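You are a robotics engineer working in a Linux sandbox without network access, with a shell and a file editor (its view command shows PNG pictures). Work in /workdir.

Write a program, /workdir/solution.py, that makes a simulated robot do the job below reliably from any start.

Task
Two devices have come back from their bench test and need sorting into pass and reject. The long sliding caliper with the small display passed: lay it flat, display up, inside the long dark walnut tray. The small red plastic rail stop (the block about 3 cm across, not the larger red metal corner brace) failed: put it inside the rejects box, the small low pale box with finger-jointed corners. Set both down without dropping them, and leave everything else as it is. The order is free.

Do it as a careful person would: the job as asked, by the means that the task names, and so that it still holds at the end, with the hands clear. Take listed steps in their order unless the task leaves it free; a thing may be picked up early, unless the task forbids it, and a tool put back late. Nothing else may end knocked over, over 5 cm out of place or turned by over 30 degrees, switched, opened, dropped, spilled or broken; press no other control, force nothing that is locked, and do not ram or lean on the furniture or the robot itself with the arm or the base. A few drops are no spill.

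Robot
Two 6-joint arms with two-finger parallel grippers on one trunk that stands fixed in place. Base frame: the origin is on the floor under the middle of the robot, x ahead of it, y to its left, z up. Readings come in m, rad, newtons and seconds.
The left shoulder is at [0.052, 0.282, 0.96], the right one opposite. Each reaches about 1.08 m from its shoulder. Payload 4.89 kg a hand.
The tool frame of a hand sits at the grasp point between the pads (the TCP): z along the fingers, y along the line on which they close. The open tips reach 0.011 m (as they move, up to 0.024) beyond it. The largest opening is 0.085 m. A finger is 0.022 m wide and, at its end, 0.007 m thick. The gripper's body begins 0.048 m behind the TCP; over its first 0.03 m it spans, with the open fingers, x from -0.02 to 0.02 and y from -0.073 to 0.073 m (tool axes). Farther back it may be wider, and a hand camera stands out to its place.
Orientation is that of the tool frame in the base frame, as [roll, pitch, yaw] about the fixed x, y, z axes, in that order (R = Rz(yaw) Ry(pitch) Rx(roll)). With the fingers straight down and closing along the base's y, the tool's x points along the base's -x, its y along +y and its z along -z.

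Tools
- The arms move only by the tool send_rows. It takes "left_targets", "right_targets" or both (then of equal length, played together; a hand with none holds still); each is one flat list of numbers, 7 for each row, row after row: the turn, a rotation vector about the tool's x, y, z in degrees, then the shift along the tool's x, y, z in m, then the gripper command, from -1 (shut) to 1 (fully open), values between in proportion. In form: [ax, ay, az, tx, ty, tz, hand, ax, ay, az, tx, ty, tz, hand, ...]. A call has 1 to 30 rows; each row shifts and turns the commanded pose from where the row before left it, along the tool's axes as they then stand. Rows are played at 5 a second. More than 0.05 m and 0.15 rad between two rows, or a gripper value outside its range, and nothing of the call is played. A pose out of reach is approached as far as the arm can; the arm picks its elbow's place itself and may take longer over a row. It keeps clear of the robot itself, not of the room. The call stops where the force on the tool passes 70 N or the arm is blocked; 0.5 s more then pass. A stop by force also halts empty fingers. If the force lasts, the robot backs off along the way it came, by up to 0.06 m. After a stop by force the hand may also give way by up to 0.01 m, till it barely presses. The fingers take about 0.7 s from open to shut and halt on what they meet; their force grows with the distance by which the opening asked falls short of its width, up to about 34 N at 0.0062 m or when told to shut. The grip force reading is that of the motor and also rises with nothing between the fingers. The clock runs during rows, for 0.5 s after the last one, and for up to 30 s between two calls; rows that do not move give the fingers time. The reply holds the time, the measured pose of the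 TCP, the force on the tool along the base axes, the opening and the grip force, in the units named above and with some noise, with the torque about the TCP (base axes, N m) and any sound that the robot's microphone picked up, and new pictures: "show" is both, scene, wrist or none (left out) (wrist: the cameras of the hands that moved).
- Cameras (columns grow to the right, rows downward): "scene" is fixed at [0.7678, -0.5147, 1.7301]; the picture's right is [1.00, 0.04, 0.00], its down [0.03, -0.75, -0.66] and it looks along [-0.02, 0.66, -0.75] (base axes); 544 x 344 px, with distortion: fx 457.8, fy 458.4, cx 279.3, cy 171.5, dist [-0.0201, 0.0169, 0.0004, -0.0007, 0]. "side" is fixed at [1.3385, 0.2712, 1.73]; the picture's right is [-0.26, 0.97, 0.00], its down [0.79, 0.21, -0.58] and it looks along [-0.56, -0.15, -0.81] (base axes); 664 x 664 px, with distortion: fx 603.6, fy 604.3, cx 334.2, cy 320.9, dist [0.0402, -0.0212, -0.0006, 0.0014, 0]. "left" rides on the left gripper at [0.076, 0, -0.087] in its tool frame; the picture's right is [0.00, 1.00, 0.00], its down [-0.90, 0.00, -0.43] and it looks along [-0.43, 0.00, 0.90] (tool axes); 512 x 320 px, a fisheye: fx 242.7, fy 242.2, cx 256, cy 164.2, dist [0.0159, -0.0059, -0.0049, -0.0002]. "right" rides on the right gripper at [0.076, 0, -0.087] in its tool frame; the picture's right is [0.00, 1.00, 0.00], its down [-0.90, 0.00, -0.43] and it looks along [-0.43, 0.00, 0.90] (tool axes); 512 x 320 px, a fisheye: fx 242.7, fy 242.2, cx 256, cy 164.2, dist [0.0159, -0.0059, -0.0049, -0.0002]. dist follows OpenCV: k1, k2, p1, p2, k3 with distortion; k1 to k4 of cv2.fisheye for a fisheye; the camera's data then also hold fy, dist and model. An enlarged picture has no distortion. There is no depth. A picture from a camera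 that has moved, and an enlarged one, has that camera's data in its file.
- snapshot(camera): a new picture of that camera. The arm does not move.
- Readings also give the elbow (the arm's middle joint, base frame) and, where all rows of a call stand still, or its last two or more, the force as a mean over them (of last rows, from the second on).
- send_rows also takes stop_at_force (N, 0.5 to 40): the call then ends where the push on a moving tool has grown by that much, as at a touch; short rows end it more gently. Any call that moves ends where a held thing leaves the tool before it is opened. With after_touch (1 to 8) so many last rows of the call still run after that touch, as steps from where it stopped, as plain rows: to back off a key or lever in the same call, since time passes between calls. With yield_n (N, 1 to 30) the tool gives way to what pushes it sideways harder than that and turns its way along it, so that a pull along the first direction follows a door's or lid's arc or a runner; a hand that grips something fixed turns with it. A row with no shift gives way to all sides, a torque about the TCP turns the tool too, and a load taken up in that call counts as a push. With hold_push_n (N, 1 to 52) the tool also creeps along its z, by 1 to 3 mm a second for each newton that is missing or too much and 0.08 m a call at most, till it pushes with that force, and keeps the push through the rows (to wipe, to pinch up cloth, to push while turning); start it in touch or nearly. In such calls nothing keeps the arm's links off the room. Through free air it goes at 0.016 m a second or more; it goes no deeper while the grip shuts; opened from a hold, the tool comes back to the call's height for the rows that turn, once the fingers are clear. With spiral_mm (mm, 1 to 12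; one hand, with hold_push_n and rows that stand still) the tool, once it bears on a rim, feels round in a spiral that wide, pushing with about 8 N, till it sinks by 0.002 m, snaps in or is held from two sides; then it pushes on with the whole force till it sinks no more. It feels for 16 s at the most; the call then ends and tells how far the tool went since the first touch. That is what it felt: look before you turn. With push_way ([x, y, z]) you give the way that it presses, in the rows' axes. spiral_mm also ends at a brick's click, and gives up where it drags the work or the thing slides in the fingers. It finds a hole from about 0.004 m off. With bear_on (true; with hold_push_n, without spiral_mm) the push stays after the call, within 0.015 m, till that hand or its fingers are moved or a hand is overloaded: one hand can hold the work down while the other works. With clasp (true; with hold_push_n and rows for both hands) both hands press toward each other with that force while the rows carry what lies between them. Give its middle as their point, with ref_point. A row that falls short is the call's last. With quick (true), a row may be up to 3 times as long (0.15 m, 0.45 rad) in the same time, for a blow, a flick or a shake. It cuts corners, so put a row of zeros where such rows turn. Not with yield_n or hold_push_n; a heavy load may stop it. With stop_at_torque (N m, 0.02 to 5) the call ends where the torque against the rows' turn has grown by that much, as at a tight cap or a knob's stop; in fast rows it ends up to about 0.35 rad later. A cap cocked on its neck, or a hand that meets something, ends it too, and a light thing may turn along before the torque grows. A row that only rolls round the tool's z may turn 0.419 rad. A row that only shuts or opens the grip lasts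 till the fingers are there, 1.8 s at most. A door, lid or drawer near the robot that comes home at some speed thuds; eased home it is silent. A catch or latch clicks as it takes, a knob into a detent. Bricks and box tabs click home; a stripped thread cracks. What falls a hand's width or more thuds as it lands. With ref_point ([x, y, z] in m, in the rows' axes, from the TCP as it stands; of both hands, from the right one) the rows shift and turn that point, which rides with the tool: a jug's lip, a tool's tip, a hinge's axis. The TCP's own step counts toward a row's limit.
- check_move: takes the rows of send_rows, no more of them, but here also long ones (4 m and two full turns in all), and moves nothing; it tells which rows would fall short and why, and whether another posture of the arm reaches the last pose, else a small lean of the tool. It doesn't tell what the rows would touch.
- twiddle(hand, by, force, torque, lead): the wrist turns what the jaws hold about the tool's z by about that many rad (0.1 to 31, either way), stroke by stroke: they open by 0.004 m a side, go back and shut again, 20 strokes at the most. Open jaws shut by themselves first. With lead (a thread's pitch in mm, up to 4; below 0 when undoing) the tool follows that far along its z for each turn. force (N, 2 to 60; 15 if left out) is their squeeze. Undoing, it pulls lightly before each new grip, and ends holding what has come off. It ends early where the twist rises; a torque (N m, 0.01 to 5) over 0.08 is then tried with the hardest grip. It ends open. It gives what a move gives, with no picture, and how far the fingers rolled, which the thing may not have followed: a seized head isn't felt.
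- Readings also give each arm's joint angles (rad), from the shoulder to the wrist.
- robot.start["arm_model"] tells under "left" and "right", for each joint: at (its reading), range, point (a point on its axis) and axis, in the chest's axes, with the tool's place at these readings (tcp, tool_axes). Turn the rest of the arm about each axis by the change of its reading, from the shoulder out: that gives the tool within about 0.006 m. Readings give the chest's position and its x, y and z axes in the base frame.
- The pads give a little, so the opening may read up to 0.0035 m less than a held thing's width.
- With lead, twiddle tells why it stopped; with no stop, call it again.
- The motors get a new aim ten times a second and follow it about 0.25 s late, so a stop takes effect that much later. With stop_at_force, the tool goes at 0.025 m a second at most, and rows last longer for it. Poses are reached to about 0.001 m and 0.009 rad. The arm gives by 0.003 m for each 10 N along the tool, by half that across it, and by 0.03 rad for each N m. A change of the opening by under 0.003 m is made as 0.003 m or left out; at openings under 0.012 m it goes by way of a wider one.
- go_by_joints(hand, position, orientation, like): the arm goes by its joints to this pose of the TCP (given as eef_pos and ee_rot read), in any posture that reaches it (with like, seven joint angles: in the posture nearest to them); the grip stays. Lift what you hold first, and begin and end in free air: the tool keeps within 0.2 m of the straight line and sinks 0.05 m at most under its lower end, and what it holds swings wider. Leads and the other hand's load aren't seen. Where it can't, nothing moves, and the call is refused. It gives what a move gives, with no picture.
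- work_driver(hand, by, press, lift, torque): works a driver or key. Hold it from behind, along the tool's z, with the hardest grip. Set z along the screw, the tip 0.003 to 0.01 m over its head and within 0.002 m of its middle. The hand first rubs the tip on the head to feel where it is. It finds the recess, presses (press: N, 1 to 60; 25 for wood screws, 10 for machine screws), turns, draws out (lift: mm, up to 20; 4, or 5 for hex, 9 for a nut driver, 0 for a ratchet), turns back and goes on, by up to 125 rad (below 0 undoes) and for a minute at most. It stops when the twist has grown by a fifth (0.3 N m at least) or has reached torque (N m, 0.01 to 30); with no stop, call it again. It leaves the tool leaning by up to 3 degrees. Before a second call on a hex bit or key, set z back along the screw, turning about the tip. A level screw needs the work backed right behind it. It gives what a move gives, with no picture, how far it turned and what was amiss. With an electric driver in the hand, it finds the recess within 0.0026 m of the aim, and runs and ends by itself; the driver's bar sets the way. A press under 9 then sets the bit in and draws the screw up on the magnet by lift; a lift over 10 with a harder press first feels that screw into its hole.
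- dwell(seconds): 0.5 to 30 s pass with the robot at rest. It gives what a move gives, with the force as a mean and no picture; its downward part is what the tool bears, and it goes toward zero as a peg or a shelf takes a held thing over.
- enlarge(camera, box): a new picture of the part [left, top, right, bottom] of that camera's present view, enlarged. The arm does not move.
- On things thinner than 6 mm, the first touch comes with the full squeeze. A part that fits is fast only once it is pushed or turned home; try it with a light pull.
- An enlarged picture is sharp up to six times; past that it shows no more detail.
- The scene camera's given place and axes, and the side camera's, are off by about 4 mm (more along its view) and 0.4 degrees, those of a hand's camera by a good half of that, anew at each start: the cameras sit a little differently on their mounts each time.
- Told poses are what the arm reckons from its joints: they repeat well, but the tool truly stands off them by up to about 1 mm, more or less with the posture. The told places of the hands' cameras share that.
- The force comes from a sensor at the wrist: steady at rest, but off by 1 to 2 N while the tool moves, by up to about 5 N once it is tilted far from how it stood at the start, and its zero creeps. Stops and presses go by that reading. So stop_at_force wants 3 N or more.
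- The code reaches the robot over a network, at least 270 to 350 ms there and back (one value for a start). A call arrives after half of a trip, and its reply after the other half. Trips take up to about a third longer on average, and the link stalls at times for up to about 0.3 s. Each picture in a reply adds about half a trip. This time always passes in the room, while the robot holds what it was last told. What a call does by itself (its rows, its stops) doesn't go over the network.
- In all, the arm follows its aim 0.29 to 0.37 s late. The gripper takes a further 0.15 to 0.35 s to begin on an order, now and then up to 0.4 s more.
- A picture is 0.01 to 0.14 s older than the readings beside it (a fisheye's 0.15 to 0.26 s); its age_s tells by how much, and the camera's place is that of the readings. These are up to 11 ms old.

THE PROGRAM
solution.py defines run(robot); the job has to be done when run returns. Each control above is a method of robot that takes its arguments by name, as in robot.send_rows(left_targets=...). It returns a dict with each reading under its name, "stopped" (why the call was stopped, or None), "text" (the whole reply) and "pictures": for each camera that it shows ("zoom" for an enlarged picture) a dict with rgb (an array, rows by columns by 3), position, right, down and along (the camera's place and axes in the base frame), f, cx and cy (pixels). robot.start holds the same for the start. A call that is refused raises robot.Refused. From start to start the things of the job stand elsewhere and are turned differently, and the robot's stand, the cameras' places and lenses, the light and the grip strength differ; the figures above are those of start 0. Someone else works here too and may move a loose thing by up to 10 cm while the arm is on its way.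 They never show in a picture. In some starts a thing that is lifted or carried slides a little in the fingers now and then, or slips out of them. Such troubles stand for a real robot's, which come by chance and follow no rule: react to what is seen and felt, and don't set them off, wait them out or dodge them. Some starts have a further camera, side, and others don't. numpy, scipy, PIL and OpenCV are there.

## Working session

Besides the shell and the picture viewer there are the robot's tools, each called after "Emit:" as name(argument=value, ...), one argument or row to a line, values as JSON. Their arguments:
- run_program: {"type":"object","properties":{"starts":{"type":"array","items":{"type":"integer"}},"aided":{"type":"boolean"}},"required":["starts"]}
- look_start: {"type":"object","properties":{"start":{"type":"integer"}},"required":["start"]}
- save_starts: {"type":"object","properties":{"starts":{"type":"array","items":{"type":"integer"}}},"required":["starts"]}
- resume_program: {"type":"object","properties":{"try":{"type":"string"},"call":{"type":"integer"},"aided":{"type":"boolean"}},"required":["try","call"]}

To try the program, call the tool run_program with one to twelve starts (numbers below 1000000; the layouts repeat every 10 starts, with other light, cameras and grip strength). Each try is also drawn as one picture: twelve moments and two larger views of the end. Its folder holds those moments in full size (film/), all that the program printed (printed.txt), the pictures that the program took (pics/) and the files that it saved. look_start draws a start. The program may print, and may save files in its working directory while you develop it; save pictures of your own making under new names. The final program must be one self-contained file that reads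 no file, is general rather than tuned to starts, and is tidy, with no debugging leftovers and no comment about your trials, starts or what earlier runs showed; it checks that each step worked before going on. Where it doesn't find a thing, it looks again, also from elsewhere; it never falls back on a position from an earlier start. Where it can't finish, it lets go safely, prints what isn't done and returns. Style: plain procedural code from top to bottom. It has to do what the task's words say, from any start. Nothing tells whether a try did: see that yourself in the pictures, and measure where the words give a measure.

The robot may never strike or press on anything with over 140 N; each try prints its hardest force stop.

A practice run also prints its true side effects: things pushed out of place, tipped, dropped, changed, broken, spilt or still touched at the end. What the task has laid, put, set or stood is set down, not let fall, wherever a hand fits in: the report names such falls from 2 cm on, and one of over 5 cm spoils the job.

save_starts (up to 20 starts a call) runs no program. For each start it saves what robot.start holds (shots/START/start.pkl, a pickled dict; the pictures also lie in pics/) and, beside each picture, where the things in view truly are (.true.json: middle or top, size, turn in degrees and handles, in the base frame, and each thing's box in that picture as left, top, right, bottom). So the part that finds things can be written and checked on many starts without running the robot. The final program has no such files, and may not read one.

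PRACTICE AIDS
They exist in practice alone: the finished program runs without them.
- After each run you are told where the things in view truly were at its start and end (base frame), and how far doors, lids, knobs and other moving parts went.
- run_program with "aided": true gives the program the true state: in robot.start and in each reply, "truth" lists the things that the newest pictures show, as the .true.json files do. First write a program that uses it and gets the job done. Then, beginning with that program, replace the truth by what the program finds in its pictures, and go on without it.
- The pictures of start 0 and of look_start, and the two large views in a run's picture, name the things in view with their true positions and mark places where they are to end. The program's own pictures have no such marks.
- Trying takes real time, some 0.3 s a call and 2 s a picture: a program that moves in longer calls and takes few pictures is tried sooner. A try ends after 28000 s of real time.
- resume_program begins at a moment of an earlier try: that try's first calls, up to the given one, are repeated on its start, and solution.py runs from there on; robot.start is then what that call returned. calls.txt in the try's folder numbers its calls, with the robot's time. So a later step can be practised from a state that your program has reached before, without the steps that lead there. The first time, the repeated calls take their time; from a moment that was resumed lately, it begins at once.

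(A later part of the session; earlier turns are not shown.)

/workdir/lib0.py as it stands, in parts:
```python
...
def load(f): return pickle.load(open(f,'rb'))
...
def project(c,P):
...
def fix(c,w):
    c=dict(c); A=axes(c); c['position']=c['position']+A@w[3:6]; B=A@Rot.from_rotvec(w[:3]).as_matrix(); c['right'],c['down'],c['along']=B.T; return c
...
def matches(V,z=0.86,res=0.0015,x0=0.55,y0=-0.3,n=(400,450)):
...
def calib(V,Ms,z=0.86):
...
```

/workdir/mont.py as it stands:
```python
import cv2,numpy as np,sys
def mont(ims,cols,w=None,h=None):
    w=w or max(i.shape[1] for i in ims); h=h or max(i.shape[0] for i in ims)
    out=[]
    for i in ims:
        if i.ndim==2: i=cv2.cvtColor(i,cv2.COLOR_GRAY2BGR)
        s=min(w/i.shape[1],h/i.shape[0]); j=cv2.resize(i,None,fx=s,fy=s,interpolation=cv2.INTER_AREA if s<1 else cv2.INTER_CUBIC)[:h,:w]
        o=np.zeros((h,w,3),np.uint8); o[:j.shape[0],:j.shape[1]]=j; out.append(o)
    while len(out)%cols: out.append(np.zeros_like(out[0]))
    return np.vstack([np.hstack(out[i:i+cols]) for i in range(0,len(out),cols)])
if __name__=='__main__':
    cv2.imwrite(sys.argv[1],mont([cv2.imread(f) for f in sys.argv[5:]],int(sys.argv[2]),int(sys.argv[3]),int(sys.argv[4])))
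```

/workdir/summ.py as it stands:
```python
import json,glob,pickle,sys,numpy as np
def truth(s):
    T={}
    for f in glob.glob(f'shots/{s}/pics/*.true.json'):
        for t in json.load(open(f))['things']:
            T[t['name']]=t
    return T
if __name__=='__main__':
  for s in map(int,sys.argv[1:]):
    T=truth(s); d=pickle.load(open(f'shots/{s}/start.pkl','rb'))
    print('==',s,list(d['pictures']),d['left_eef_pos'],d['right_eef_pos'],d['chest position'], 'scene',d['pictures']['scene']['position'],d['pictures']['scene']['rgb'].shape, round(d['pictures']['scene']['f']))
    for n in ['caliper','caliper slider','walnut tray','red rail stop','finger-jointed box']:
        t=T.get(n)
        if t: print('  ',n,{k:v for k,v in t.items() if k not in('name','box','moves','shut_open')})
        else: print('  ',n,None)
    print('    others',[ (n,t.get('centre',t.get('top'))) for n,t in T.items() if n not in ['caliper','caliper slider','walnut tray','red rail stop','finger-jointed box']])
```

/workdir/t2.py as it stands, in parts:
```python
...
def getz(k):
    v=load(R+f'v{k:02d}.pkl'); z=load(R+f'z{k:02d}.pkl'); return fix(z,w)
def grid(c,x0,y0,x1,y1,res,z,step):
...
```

View /workdir/v/g.png

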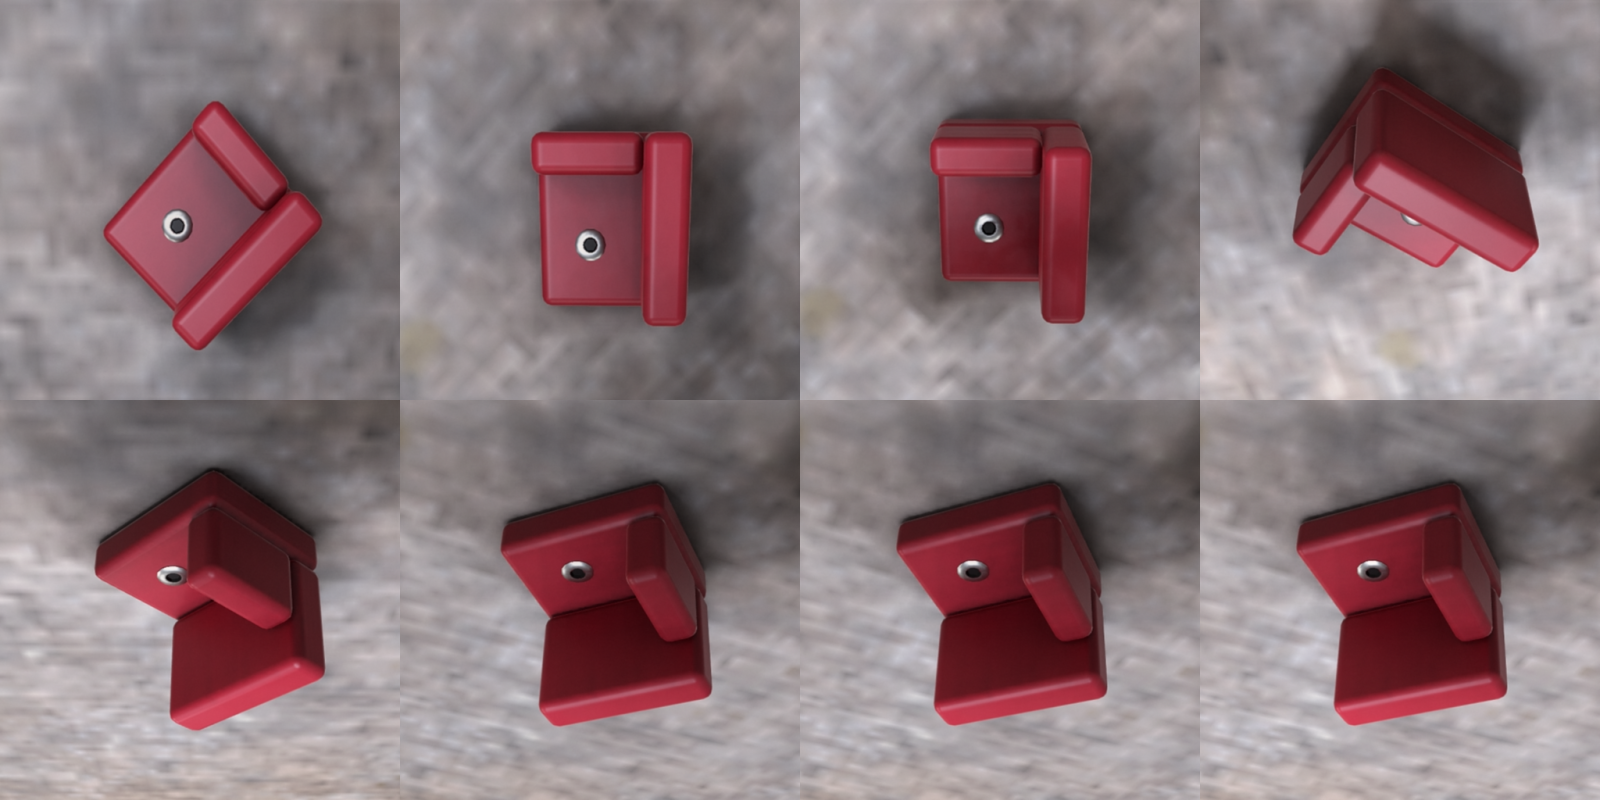

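View /workdir/v/m.png

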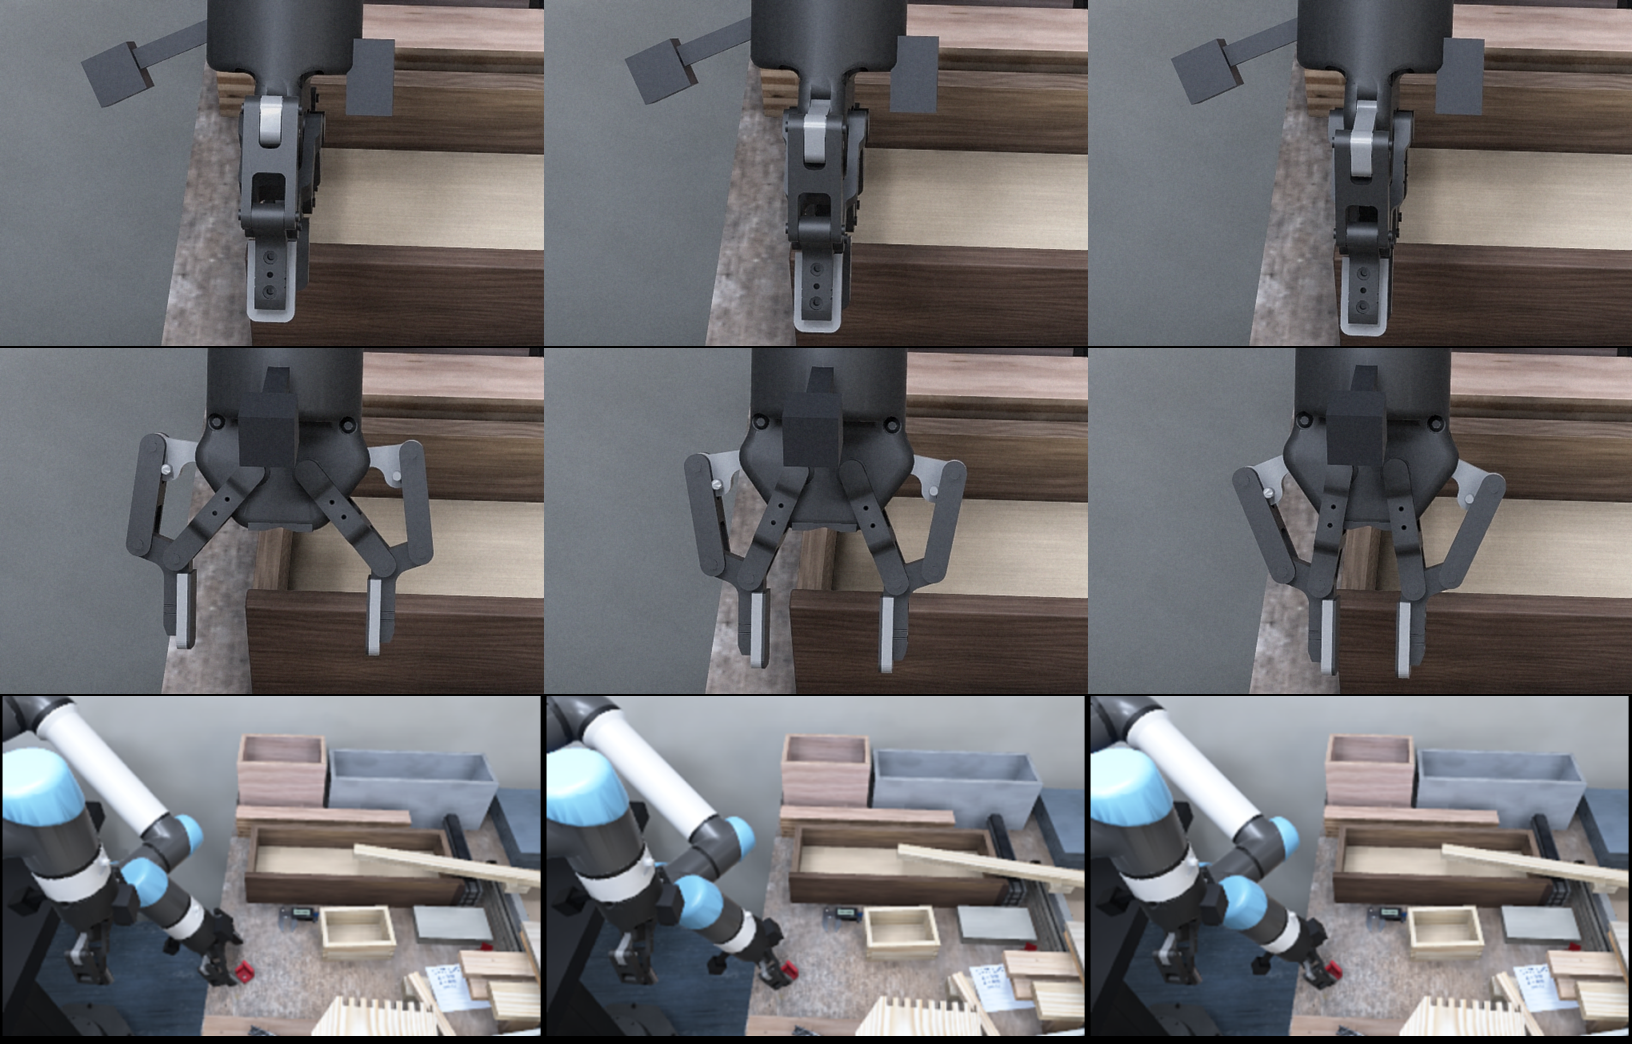

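```bash
cd /workdir; cat > t3.py <<'E'
from lib0 import *
from mont import mont
from scipy.optimize import minimize
np.set_printoptions(precision=4,suppress=True,linewidth=150)
R='runs/004_start0/'
V=[load(R+f'v{k:02d}.pkl') for k in (0,1,2,3,4,5,10)]
w,*o=calib(V,matches(V)); print(w,o)
Z=[fix(load(R+f'z{k:02d}.pkl'),w) for k in range(2,8)]
def red(c):
    a=c['rgb'].astype(np.float32); return ((a[...,0]-a[...,1])/(a[...,0]+a[...,1]+10)>0.2)
M=[red(c) for c in Z]
def corners(lo,hi): return np.array([[x,y,z] for x in(lo[0],hi[0]) for y in (lo[1],hi[1]) for z in (lo[2],hi[2])])
def sil(c,p):
    x,y,z,a,L,W,hb,ta,ha,tb,hB=p
    Rm=Rot.from_euler('z',a*50).as_matrix(); m=np.zeros(c['rgb'].shape[:2],np.uint8)
    for lo,hi in (((-L/2,-W/2,0),(L/2,W/2,hb)),((-L/2,W/2-ta,0),(L/2,W/2,ha)),((-L/2,-W/2,0),(-L/2+tb,W/2,hB))):
        uv=project(c,corners(lo,hi)@Rm.T+[x,y,z]); cv2.fillConvexPoly(m,cv2.convexHull((uv*16).astype(np.int32)),255,cv2.LINE_AA,4)
    return m/255.
def cost(p): return sum(np.abs(sil(c,p/1000)-m).sum() for c,m in zip(Z,M))
p=np.array([676,-57,860,-0.785/50*1000,32,28,9,7,30,7,24.])
r=minimize(cost,p,method='Powell',options=dict(xtol=0.02,maxiter=6)); print(r.x,np.degrees(r.x[3]*0.05),r.fun,sum(m.sum() for m in M))
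out=[]
for n in ('g_0_0.3','g_90_1','g_90_0.3','g_90_-0.3'):
    c=load(R+n+'.pkl'); p,Rm=c['pose']; ax=Rm[:,0] if n[2]=='0' else Rm[:,1]
    res=0.0004; A,B=np.meshgrid(np.arange(-0.11,0.11,res),np.arange(-0.13,0.04,res))
    uv=project(c,p+A[...,None]*ax+B[...,None]*Rm[:,2]).astype(np.float32)
    im=cv2.remap(np.ascontiguousarray(c['rgb'][:,:,::-1]),uv[...,0],uv[...,1],1); im=(255*(im/255.)**0.7).astype(np.uint8)
    for a in range(-100,110,10):
        for b in range(-120,40,10): cv2.drawMarker(im,(int((a+110)/0.4),int((b+130)/0.4)),(0,255,255) if a and b else (0,0,255),0,4)
        if a%20==0: cv2.putText(im,str(a),(int((a+110)/0.4)-10,12),0,0.38,(0,255,255),1)
    for b in range(-120,40,20): cv2.putText(im,str(b),(0,int((b+130)/0.4)+4),0,0.38,(0,255,255),1)
    print(n,c['opening']); out.append(im)
cv2.imwrite('v/m.png',mont(out,2))
E
python3 t3.py
```

```text
[-0.0039 -0.0042 -0.0017  0.0011 -0.0001 -0.0002  0.8611] [2145, np.float64(0.7282051282051282), np.float64(0.3857474877793552)]
[677.7185 -56.4326 861.7312 -15.7716  30.7175  26.9575   7.2039   6.5879  28.4408   6.26    20.829 ] -45.182220689751645 19860.81176470588 299012
g_0_0.3 0.0554
g_90_1 0.085
g_90_0.3 0.0554
g_90_-0.3 0.0293
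```

View /workdir/v/m.png

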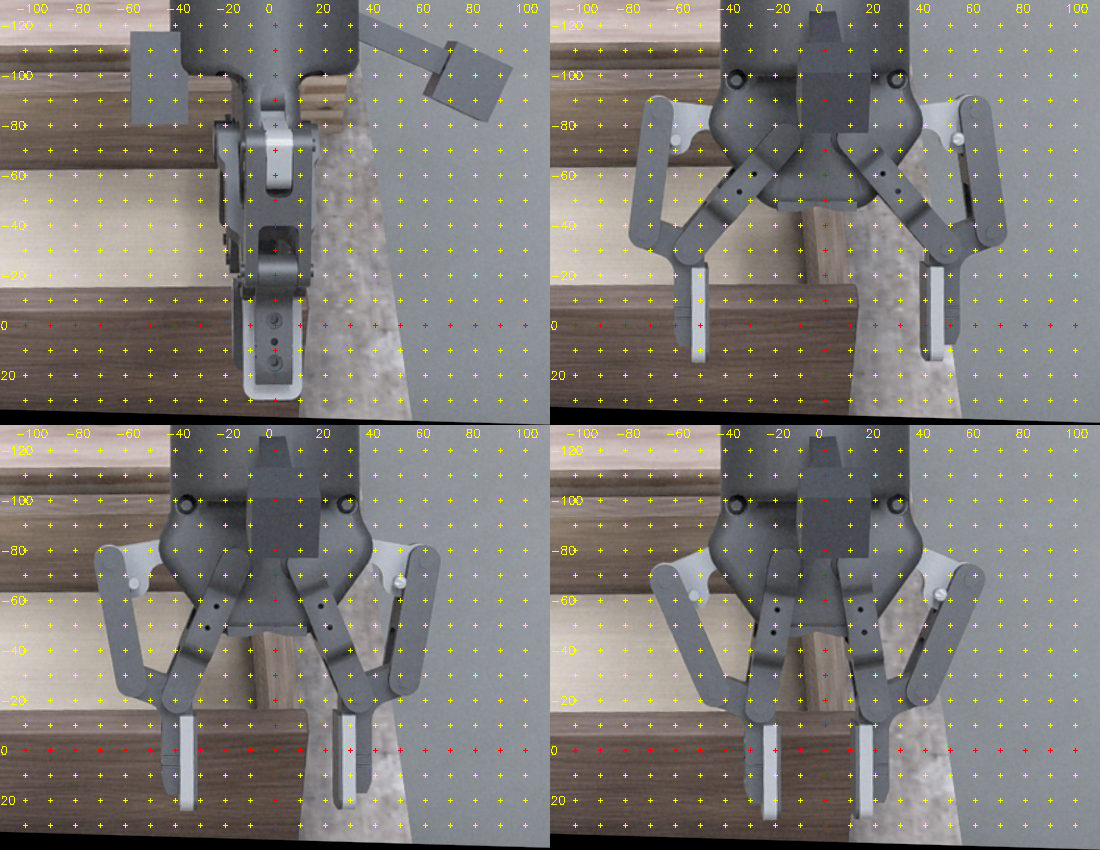

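Emit:
save_starts(
  starts=[20,21,22,23,24,25,26,27,28,29,30,31,32,33,34,35,36,37,38,39],
)

```text
shots/20: start.pkl, pics/000_scene.true.json, pics/000_right.true.json, pics/000_left.true.json, pics/000_side.true.json
shots/21: start.pkl, pics/000_scene.true.json, pics/000_right.true.json, pics/000_left.true.json, pics/000_side.true.json
shots/22: start.pkl, pics/000_scene.true.json, pics/000_right.true.json, pics/000_left.true.json, pics/000_side.true.json
shots/23: start.pkl, pics/000_scene.true.json, pics/000_right.true.json, pics/000_left.true.json, pics/000_side.true.json
shots/24: start.pkl, pics/000_scene.true.json, pics/000_right.true.json, pics/000_left.true.json, pics/000_side.true.json
shots/25: start.pkl, pics/000_scene.true.json, pics/000_right.true.json, pics/000_left.true.json, pics/000_side.true.json
shots/26: start.pkl, pics/000_scene.true.json, pics/000_right.true.json, pics/000_left.true.json, pics/000_side.true.json
shots/27: start.pkl, pics/000_scene.true.json, pics/000_right.true.json, pics/000_left.true.json, pics/000_side.true.json
shots/28: start.pkl, pics/000_scene.true.json, pics/000_right.true.json, pics/000_left.true.json, pics/000_side.true.json
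shots/29: start.pkl, pics/000_scene.true.json, pics/000_right.true.json, pics/000_left.true.json, pics/000_side.true.json
shots/30: start.pkl, pics/000_scene.true.json, pics/000_right.true.json, pics/000_left.true.json, pics/000_side.true.json
shots/31: start.pkl, pics/000_scene.true.json, pics/000_right.true.json, pics/000_left.true.json, pics/000_side.true.json
shots/32: start.pkl, pics/000_scene.true.json, pics/000_right.true.json, pics/000_left.true.json, pics/000_side.true.json
shots/33: start.pkl, pics/000_scene.true.json, pics/000_right.true.json, pics/000_left.true.json, pics/000_side.true.json
shots/34: start.pkl, pics/000_scene.true.json, pics/000_right.true.json, pics/000_left.true.json, pics/000_side.true.json
shots/35: start.pkl, pics/000_scene.true.json, pics/000_right.true.json, pics/000_left.true.json, pics/000_side.true.json
shots/36: start.pkl, pics/000_scene.true.json, pics/000_right.true.json, pics/000_left.true.json, pics/000_side.true.json
shots/37: start.pkl, pics/000_scene.true.json, pics/000_right.true.json, pics/000_left.true.json, pics/000_side.true.json
shots/38: start.pkl, pics/000_scene.true.json, pics/000_right.true.json, pics/000_left.true.json, pics/000_side.true.json
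shots/39: start.pkl, pics/000_scene.true.json, pics/000_right.true.json, pics/000_left.true.json, pics/000_side.true.json
```

```bash
mkdir -p /workdir/src; cd /workdir; cat > src/a_head.py <<'E'
"""Lay the caliper in the walnut tray and put the red rail stop in the rejects box.

A tool pose is [x, y, z, yaw, lean_x, lean_y]: fingers down, turned by yaw, then leant by the
rotation vector (lean_x, lean_y, 0). A thing's place is [x, y, z of what it stands on, yaw].
"""
import itertools

import cv2
import numpy as np
from scipy.optimize import least_squares
from scipy.spatial import ConvexHull
from scipy.spatial.transform import Rotation

BENCH = 0.86
UP = np.array([0.0, 0.0, 1.0])


def ring(x0, x1, y0, y1, z):
    """The four edges of a rectangle, each running with the inside on its left."""
    corners = [(x0, y0, z), (x1, y0, z), (x1, y1, z), (x0, y1, z)]
    return [(corners[i], corners[(i + 1) % 4]) for i in range(4)]


def flipped(edges):
    return [(b, a) for a, b in edges]


# Solids as blocks (x0, x1, y0, y1, top), in each thing's own frame.
BLOCKS = {
    "tray": [(-.245, .245, -.100, -.084, .097), (-.240, .240, .084, .100, .077),
             (-.240, -.224, -.084, .084, .077), (.224, .240, -.084, .084, .077)],
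    "box": [(-.075, .075, -.050, -.037, .060), (-.075, .075, .037, .050, .060),
            (-.075, -.062, -.037, .037, .060), (.062, .075, -.037, .037, .060)],
    "caliper": [(-.0255, .0255, -.0135, .0135, .016), (-.056, .180, -.008, .008, .0075),
                (-.056, -.011, -.048, .024, .007), (.023, .035, -.021, -.009, .011)],
    "stop": [(-.016, .016, -.014, .014, .008), (-.016, .016, .007, .014, .030),
             (-.016, -.009, -.014, .007, .022)],
}
# Containers: half length and half width inside, and the height of the floor.
INSIDE = {"tray": (.224, .084, .009), "box": (.062, .037, .005)}

# Outlines as groups (channel, edges); the channel is higher on the left of each edge.
TRAY_RIM = ring(-.224, .224, -.084, .084, .097)[:1] + ring(-.224, .224, -.084, .084, .075)[1:]
OUTLINES = {
    "tray": [("light", list(pair)) for pair in zip(ring(-.224, .224, -.084, .084, .009), TRAY_RIM)]
    + [("light", flipped(ring(-.245, .245, -.1, .1, .097)[:1] + ring(-.245, .245, -.1, .1, 0)[:1]))],
    "box": [("light", [edge]) for edge in ring(-.075, .075, -.05, .05, .06)
            + flipped(ring(-.062, .062, -.037, .037, .06))],
    "caliper": [("light", [edge]) for edge in ring(-.020, .016, -.007, .007, .016)]
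    + [("light", flipped(ring(-.0255, .0255, -.0135, .0135, .016)))]
    + [("blue", ring(.032, .12, -.0055, .0055, .0075)[::2])],
}
# For each outline: grid step and yaw step of the first search, and its contrast.
SEARCH = {"tray": (.008, 3, .5), "box": (.004, 5, .2), "caliper": (.002, 8, .5)}
E
cat > src/b_vision.py <<'E'


# ---------------------------------------------------------------- pictures

def turn(yaw):
    return Rotation.from_rotvec(np.multiply.outer(yaw, UP)).as_matrix()


def prepare(picture, mount=None):
    """A picture with its camera's axes (mount: their correction) and its colour channels."""
    view = dict(picture)
    left, _, right = np.linalg.svd(np.array([picture[k] for k in ("right", "down", "along")]).T)
    view["axes"] = left @ right
    if mount is not None:
        view["position"] = picture["position"] + view["axes"] @ mount[3:6]
        view["axes"] = view["axes"] @ Rotation.from_rotvec(mount[:3]).as_matrix()
    red, green, blue = np.moveaxis(picture["rgb"].astype(np.float32) + 12, 2, 0)
    view["light"] = np.log(red + green)
    view["blue"] = np.log(blue / red)
    view["red"] = np.log(red / np.maximum(green, blue))
    return view


def project(view, points):
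    """Pixels of base-frame points; far outside the picture for what the lens doesn't see."""
    x, y, z = np.moveaxis((points - view["position"]) @ view["axes"], -1, 0)
    k = view.get("dist", np.zeros(5))
    if view.get("model") == "fisheye":
        radius = np.hypot(x, y) + 1e-9
        angle = np.arctan2(radius, z)
        scale = angle * np.polyval([*k[::-1], 1], angle ** 2) / radius
        a, b, seen = x * scale, y * scale, angle < 1.05
    else:
        a, b = x / np.maximum(z, 1e-3), y / np.maximum(z, 1e-3)
        r2 = a * a + b * b
        scale = 1 + r2 * (k[0] + r2 * (k[1] + r2 * k[4]))
        a, b, seen = (a * scale + 2 * k[2] * a * b + k[3] * (r2 + 2 * a * a),
                      b * scale + 2 * k[3] * a * b + k[2] * (r2 + 2 * b * b), r2 < 2)
    pixels = np.stack([view["cx"] + view["f"] * a, view["cy"] + view.get("fy", view["f"]) * b], -1)
    return np.where(seen[..., None], pixels, -1e4)


def rays(view, pixels):
    """Base-frame directions through pixels."""
    lens = np.array([[view["f"], 0, view["cx"]], [0, view.get("fy", view["f"]), view["cy"]], [0, 0, 1]])
    undistort = cv2.fisheye.undistortPoints if view.get("model") == "fisheye" else cv2.undistortPoints
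    flat = undistort(np.array(pixels, float).reshape(-1, 1, 2), lens,
                     np.array(view.get("dist", np.zeros(5)), float)).reshape(-1, 2)
    ways = np.c_[flat, np.ones(len(flat))] @ view["axes"].T
    return ways / np.linalg.norm(ways, axis=1, keepdims=True)


def plan_view(view, channel, centre, cells, step, z):
    """The channel laid out on the plane at z, indexed [x, y], cells to each side; NaN if unseen."""
    knots = np.arange(-1, cells // 2 + 2) * 4 + 1.5 - cells
    x, y = np.meshgrid(centre[0] + step * knots, centre[1] + step * knots, indexing="ij")
    pixels = project(view, np.dstack([x, y, np.full_like(x, z)])).astype(np.float32)
    pixels = cv2.resize(pixels, None, fx=4, fy=4)[4:2 * cells + 5, 4:2 * cells + 5]
    return cv2.remap(view[channel], pixels[..., 0], pixels[..., 1], cv2.INTER_LINEAR,
                     borderValue=np.nan)


# ---------------------------------------------------------------- finding things by their outline

def match_outline(name, views, centre, z, radius, step, yaws, gap):
    """The outline's best score and yaw for each cell of a grid round centre."""
    contrast = SEARCH[name][2]
    groups = []
    for channel, edges in OUTLINES[name]:
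        probes = []
        for a, b in np.array(edges):
            side = np.cross(UP, b - a) / np.linalg.norm(b - a) * gap
            count = int(np.clip(np.linalg.norm(b - a) / (4 * step), 3, 16))
            for share in (np.arange(count) + 1) / (count + 1):
                probes.append([a + share * (b - a) + side, a + share * (b - a) - side])
        groups.append((channel, np.array(probes)))
    cells = int(radius / step)
    pad = int(max(np.linalg.norm(p[..., :2], axis=2).max() for _, p in groups) / step) + 2
    layers = {}
    for channel, height in {(c, h) for c, probes in groups for h in probes[:, 0, 2]}:
        stack = np.array([plan_view(v, channel, centre, cells + pad, step, z + height) for v in views])
        count = np.isfinite(stack).sum(0, dtype=np.float32)
        layers[channel, height] = np.nansum(stack, 0) / np.where(count > 0, count, np.nan)
    size = 2 * cells + 1
    best, best_yaw = np.full((size, size), -9.0), np.zeros((size, size))
    for yaw in yaws:
        scores = []
        for channel, probes in groups:
            spots = np.rint((probes @ turn(yaw).T)[..., :2] / step).astype(int) + pad
            total = 0
            for ((i, j), (m, n)), height in zip(spots, probes[:, 0, 2]):
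                layer = layers[channel, height]
                rise = layer[i:i + size, j:j + size] - layer[m:m + size, n:n + size]
                total = total + np.fmax(rise / (abs(rise) + contrast), -0.1)
            scores.append(total / len(probes))
        score = (np.mean(scores, 0) + np.min(scores, 0)) / 2
        best_yaw[score > best] = yaw
        best = np.maximum(best, score)
    return best, best_yaw


def peaks(score, yaws, centre, z, step, count):
    """The best few places in a grid of scores, as (score, place)."""
    found = []
    score = score.copy()
    for _ in range(count):
        i, j = np.unravel_index(score.argmax(), score.shape)
        x, y = centre[:2] + step * (np.array([i, j]) - len(score) // 2)
        found.append((score[i, j], np.array([x, y, z, yaws[i, j]])))
        score[max(i - 5, 0):i + 6, max(j - 5, 0):j + 6] = -9
    return found


def refine_outline(name, views, place):
    step, yaw_step, _ = SEARCH[name]
    for share in (1 / 2, 1 / 4):
        yaws = place[3] + np.radians(yaw_step) * share ** 2 * np.arange(-5, 6) * 0.8
        fine = step * share
        grids = match_outline(name, views, place, place[2], 5 * fine, fine, yaws, max(1.3 * fine, .0012))
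        score, place = peaks(*grids, place, place[2], fine, 1)[0]
    return score, place


def find_outline(name, views, centre, radius, z):
    """The best place of a thing within radius of centre, as (score, place)."""
    step, yaw_step, _ = SEARCH[name]
    yaws = np.radians(np.arange(0, 180 if name == "box" else 360, yaw_step))
    grids = match_outline(name, views, centre, z, radius, step, yaws, 1.3 * step)
    places = [place for _, place in peaks(*grids, centre, z, step, 3)]
    if name == "tray":
        places.append(places[0] + [0, 0, 0, np.pi])
    return max((refine_outline(name, views, place) for place in places), key=lambda found: found[0])
E
cat > dev.py <<'E'
import glob,pickle,time,sys,json,numpy as np
exec(''.join(open(f).read() for f in sorted(glob.glob('/workdir/src/*.py'))))
from summ import truth
from mont import mont
np.set_printoptions(precision=4,suppress=True,linewidth=170)
def load(f): return pickle.load(open(f,'rb'))
def true_places(s):
    T=truth(s); T0=truth(s%10); T={**T0,**T}; o={}
    for k,n in (('tray','walnut tray'),('box','finger-jointed box'),('stop','red rail stop'),('caliper','caliper')):
        t=T[n]; c=np.array(t.get('centre',t.get('top'))); y=np.radians(t['yaw'])
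        if k=='caliper': c=c+turn(y)@[-0.062,0.012,0]
        o[k]=np.array([c[0],c[1],0.86,y])
    return o
def err(k,p,t):
    per=np.pi if k=='box' else 2*np.pi
    return round(float(np.linalg.norm(p[:2]-t[:2])*1000),1),round(float(np.degrees((p[3]-t[3]+per/2)%per-per/2)),1)
E
cat > t4.py <<'E'
from dev import *
for s in range(int(sys.argv[1]),int(sys.argv[2])):
    d=load(f'shots/{s}/start.pkl'); T=true_places(s); line=f'{s:2d}'
    for cam in ('scene','side'):
        if cam not in d['pictures']: continue
        v=prepare(d['pictures'][cam]); line+=' |'
        for k in ('tray','box','caliper'):
            t=time.time()
            c,r=(np.array([0.6,0.]),0.8) if k=='tray' else (T['tray'][:2],0.4)
            sc,p=find_outline(k,[v],c,r,0.86); e=err(k,p,T[k])
            line+=f' {k[0]} {sc:.2f} {e[0]:4.0f} {e[1]:4.0f}'+('*' if e[0]>25 else ' ')
    print(line,round(time.time()-t,1),flush=True)
E
time python3 t4.py 0 20
```

```text
 0 | t 0.12   24    1  b 0.25    5   -2  c 0.21    5    1  | t 0.26   56  178* b 0.31    3    0  c 0.28    4   -1  0.6
 1 | t 0.21   36    1* b 0.35    3    2  c 0.22    1    2  | t 0.22   34  180* b 0.26    5   -3  c 0.21    9    2  0.6
 2 | t 0.15    4 -180  b 0.34    6    0  c 0.31    6    1  | t 0.17   14    0  b 0.24    5   -1  c 0.41    5    1  0.6
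 3 | t 0.18   54   -0* b 0.32   15    2  c 0.34   16   -1  | t 0.19   60  179* b 0.29    1    2  c 0.22    4   -2  0.6
 4 | t 0.10   30    1* b 0.27    5   -2  c 0.29    3   -1  | t 0.23   51  180* b 0.31    3   -2  c 0.30    4    2  0.6
 5 | t 0.23   46 -180* b 0.47    7    1  c 0.28    8   -1  | t 0.12   13    1  b 0.30    6    1  c 0.32    7    0  0.6
 6 | t 0.21   13    1  b 0.43   10    2  c 0.28   11   -1  | t 0.17   50    0* b 0.29    5    2  c 0.34    5    1  0.6
 7 | t 0.17   37  179* b 0.29    8    0  c 0.32    8   -1  | t 0.21   23  179  b 0.28    6   -3  c 0.39    6    1  0.6
 8 | t 0.27   24  180  b 0.42   17    1  c 0.20   18   -1  | t 0.11  720  102* b 0.27    4    1  c 0.45    4   -0  0.5
 9 | t 0.27   48 -180* b 0.31    7    1  c 0.27    8    1  | t 0.21   13  179  b 0.28    9   -1  c 0.17  509   86* 0.5
10 | t 0.24   24   -1  b 0.43   12   -1  c 0.19   12   -1  | t 0.27   22   -1  b 0.30    4   -1  c 0.26    4    0  0.6
11 | t 0.19    8 -179  b 0.40    3    0  c 0.27    4    4  | t 0.12  280   95* b 0.37    2    1  c 0.29    4    1  0.6
12 | t 0.16   94 -180* b 0.29    5    1  c 0.38    3   -1  | t 0.20   67 -180* b 0.22    0    1  c 0.20  310   -3* 0.6
13 | t 0.12   13    1  b 0.37    6    0  c 0.36    6   -1  | t 0.24   15  180  b 0.28    8    1  c 0.32    9    1  0.6
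14 | t 0.21   16  180  b 0.34    3    1  c 0.18  378   86* | t 0.18   30    0* b 0.24    8   -2  c 0.34    8   -1  0.6
15 | t 0.13   13  177  b 0.39    6   -1  c 0.31    7    1  | t 0.14   27 -180* b 0.23    7   -1  c 0.43    3   -0  0.6
16 | t 0.10   20    3  b 0.35    2    1  c 0.21    2    3  | t 0.26   12   -1  b 0.22    5    0  c 0.34    2   -1  0.6
17 | t 0.27   13   -1  b 0.43    8    0  c 0.21    9   -1  | t 0.21   64 -180* b 0.34    1   -1  c 0.30    2    1  0.6
18 | t 0.17   54  180* b 0.43    3    1  c 0.16  469  -87* | t 0.22   66 -179* b 0.26    2    2  c 0.31    2    1  0.6
19 | t 0.13   30    1* b 0.30    9   -1  c 0.23   10    3  | t 0.25   64   -0* b 0.25    1   -1  c 0.36    2    1  0.7
real	1m1.269s
user	1m1.168s
sys	0m0.402s
```

```bash
cd /workdir; python3 - <<'E'
s=open('src/a_head.py').read()
i=s.index('# Outlines as groups')
s=s[:i]+'''# Outlines as groups (channel, edges). The channel is higher on the left of an edge, and
# from any side one edge of each group shows: of a tray wall, its foot or its rim.
OUTLINES = {
    "tray": [("light", [foot, rim]) for foot, rim in zip(
        ring(-.224, .224, -.084, .084, .009),
        ring(-.224, .224, -.084, .084, .097)[:1] + ring(-.224, .224, -.084, .084, .075)[1:])]
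    + [("light", flipped([ring(-.245, .245, -.1, .1, z)[0] for z in (0, .097)])),
       ("light", flipped(ring(-.24, .24, -.1, .1, 0)[1::2] + ring(-.24, .24, -.1, .1, .075)[1::2]))],
    "box": [("light", [edge]) for edge in ring(-.075, .075, -.05, .05, .06)
            + flipped(ring(-.062, .062, -.037, .037, .06))],
    "caliper": [("light", [edge]) for edge in ring(-.020, .016, -.007, .007, .016)]
    + [("light", flipped(ring(-.0255, .0255, -.0135, .0135, .016)[k::2])) for k in (0, 1)]
    + [("blue", [edge]) for edge in ring(.032, .14, -.0055, .0055, .0075)[::2]],
}
# For each outline: grid step and yaw step (degrees) of the first search, and its usual contrast.
SEARCH = {"tray": (.008, 3, .5), "box": (.004, 5, .2), "caliper": (.002, 8, .4)}
'''
open('src/a_head.py','w').write(s)
s=open('src/b_vision.py').read()
i=s.index('def match_outline'); j=s.index('def peaks')
s=s[:i]+'''def edge_probes(edge, step, gap):
    """Pairs of points astride an edge, left one first."""
    a, b = np.array(edge)
    length = np.linalg.norm(b - a)
    count = int(np.clip(length / (4 * step), 3, 12))
    along = a + np.outer((np.arange(count) + 1) / (count + 1), b - a)
    side = np.cross(UP, b - a) / length * gap
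    return np.stack([along + side, along - side], 1)


def match_outline(name, views, centre, z, radius, step, yaws, gap):
    """The outline's best score and yaw for each cell of a grid round centre."""
    groups = [(channel, [edge_probes(edge, step, gap) for edge in edges])
              for channel, edges in OUTLINES[name]]
    cells = int(round(radius / step))
    size = 2 * cells + 1
    pad = int(max(np.linalg.norm(p[..., :2], axis=2).max() for _, g in groups for p in g) / step) + 2
    layers = {(channel, height): np.array([plan_view(view, channel, centre, cells + pad, step, z + height)
                                           for view in views])
              for channel, height in {(c, p[0, 0, 2]) for c, g in groups for p in g}}
    best, best_yaw = np.full((size, size), -9.0), np.zeros((size, size))
    for yaw in yaws:
        scores, rotation = [], turn(yaw)
        for channel, edges in groups:
            shown, seen = -1, 0
            for probes in edges:
                layer = layers[channel, probes[0, 0, 2]]
                spots = np.rint((probes @ rotation.T)[..., :2] / step).astype(int) + pad
                rise = np.array([layer[:, i:i + size, j:j + size] - layer[:, m:m + size, n:n + size]
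                                 for (i, j), (m, n) in spots])
                unseen = np.isnan(rise)
                rise[unseen] = 0
                shown = np.maximum(shown, (rise / (abs(rise) + SEARCH[name][2])).mean(0))
                seen = np.maximum(seen, 1 - unseen.mean(0, dtype=np.float32))
            scores.append(shown.sum(0) / np.maximum(seen.sum(0), 0.7 + 0.2 * len(views)))
        score = (2 * np.mean(scores, 0) + np.min(scores, 0)) / 3
        best_yaw[score > best] = yaw
        best = np.maximum(best, score)
    return best, best_yaw


'''+s[j:]
open('src/b_vision.py','w').write(s)
E
time python3 t4.py 0 20
```

```text
 0 | t 0.23   19   -1  b 0.31    4    1  c 0.27    6    1  | t 0.44   56  179* b 0.34    3   -1  c 0.36    4    0  1.8
 1 | t 0.27   16    1  b 0.38    3   -0  c 0.29    1    1  | t 0.35   37 -179* b 0.25    7    0  c 0.27    9   -2  1.8
 2 | t 0.27   17 -180  b 0.40    5    1  c 0.43    6    0  | t 0.27   17    0  b 0.30    5    1  c 0.54    5   -1  1.7
 3 | t 0.24   52   -0* b 0.35   14   -0  c 0.50   16    0  | t 0.42   59 -179* b 0.34    1    2  c 0.27    4   -1  1.8
 4 | t 0.22   15   -1  b 0.30    5   -1  c 0.31    3   -2  | t 0.30    4    1  b 0.35    3   -1  c 0.48    4    1  1.6
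 5 | t 0.41    2 -180  b 0.49    7    1  c 0.38    8    1  | t 0.23   11   -1  b 0.37    6    1  c 0.36    7   -1  1.7
 6 | t 0.26    9   -1  b 0.47   10    0  c 0.36   10    1  | t 0.36   50    0* b 0.32   23    0  c 0.45    5    1  1.9
 7 | t 0.37   36    0* b 0.31    8    1  c 0.42    8    0  | t 0.39   22   -1  b 0.33    6    1  c 0.54    6    0  1.8
 8 | t 0.36   24  179  b 0.45   18    1  c 0.25   17   -1  | t 0.24  303  -10* b 0.34    4    0  c 0.57    5   -1  2.0
 9 | t 0.35   48 -180* b 0.36    8    0  c 0.35    8    1  | t 0.37   29  180* b 0.31    9   -1  c 0.24  508  -95* 2.0
10 | t 0.38   20  179  b 0.44   12   -1  c 0.25   13   -0  | t 0.44   23   -0  b 0.37    4    0  c 0.32    4    0  1.9
11 | t 0.28   20 -179  b 0.44    3    0  c 0.30    4    4  | t 0.18  445    2* b 0.42    3    0  c 0.33    4    2  1.8
12 | t 0.23   93    2* b 0.36    4    1  c 0.51    3    1  | t 0.38   22 -180  b 0.27    1    2  c 0.24    2    1  1.8
13 | t 0.19   15    2  b 0.39    6   -0  c 0.47    6   -1  | t 0.39   18  179  b 0.34    8    0  c 0.42    9    0  1.9
14 | t 0.37   16 -180  b 0.38    3    1  c 0.21  451  -96* | t 0.25   30    0* b 0.27   10   -3  c 0.44    8    1  1.7
15 | t 0.26   13   -0  b 0.42    7   -1  c 0.46    6   -0  | t 0.27   18   -0  b 0.27    6   -1  c 0.50    4   -0  1.9
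16 | t 0.18  295    2* b 0.37    2    1  c 0.19  518   16* | t 0.43   13  179  b 0.28    2    0  c 0.40    1   -1  1.8
17 | t 0.36   15   -1  b 0.45    8   -2  c 0.27    8   -0  | t 0.31   62    1* b 0.37    2   -0  c 0.44    1    1  1.8
18 | t 0.31   69 -179* b 0.46    3    1  c 0.20  475  -88* | t 0.42   62 -180* b 0.29    1    1  c 0.41    2   -0  1.8
19 | t 0.21   33    2* b 0.38    8    0  c 0.28   10    2  | t 0.33   66 -180* b 0.30    4   -0  c 0.54    4   -0  2.1
real	2m29.167s
user	2m11.981s
sys	0m12.891s
```

```bash
cd /workdir; cat >> dev.py <<'E'
def draw(view,name,place,im,scale,col=(0,255,0)):
    for ch,edges in OUTLINES[name]:
        for a,b in np.array(edges):
            P=(a+np.linspace(0,1,12)[:,None]*(b-a))@turn(place[3]).T+place[:3]
            uv=project(view,P); uv=uv[uv[:,0]>-1000]
            if len(uv)>1: cv2.polylines(im,[(((uv+0.5)*scale-0.5)*16).astype(np.int32)],False,col,1,cv2.LINE_AA,4)
def big(view,scale): return cv2.resize(np.ascontiguousarray(view['rgb'][:,:,::-1]),None,fx=scale,fy=scale,interpolation=cv2.INTER_CUBIC)
E
cat > t5.py <<'E'
from dev import *
out=[]
for s,cam in ((0,'side'),(18,'side'),(3,'scene')):
    d=load(f'shots/{s}/start.pkl'); T=true_places(s); v=prepare(d['pictures'][cam]); im=big(v,2)
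    draw(v,'tray',T['tray'],im,2); sc,p=find_outline('tray',[v],T['tray'][:2],0.2,0.86); draw(v,'tray',p,im,2,(0,0,255)); print(p, refine_outline('tray',[v],T['tray']))
    u,w=(project(v,T['tray'][:3]+[0,0,.05])*2).astype(int); out.append(im[max(0,w-380):w+380,max(0,u-280):u+280])
cv2.imwrite('v/m.png',mont(out,3))
E
python3 t5.py
```

```text
[0.962  0.248  0.86   3.1233] (np.float64(0.330161452293396), array([ 0.916 ,  0.25  ,  0.86  , -0.0183]))
[0.97   0.188  0.86   3.1494] (np.float64(0.2911425232887268), array([ 0.902 ,  0.18  ,  0.86  , -0.0131]))
[ 0.944   0.23    0.86   -0.0183] (np.float64(0.22062309086322784), array([ 0.926 ,  0.23  ,  0.86  , -0.0079]))
```

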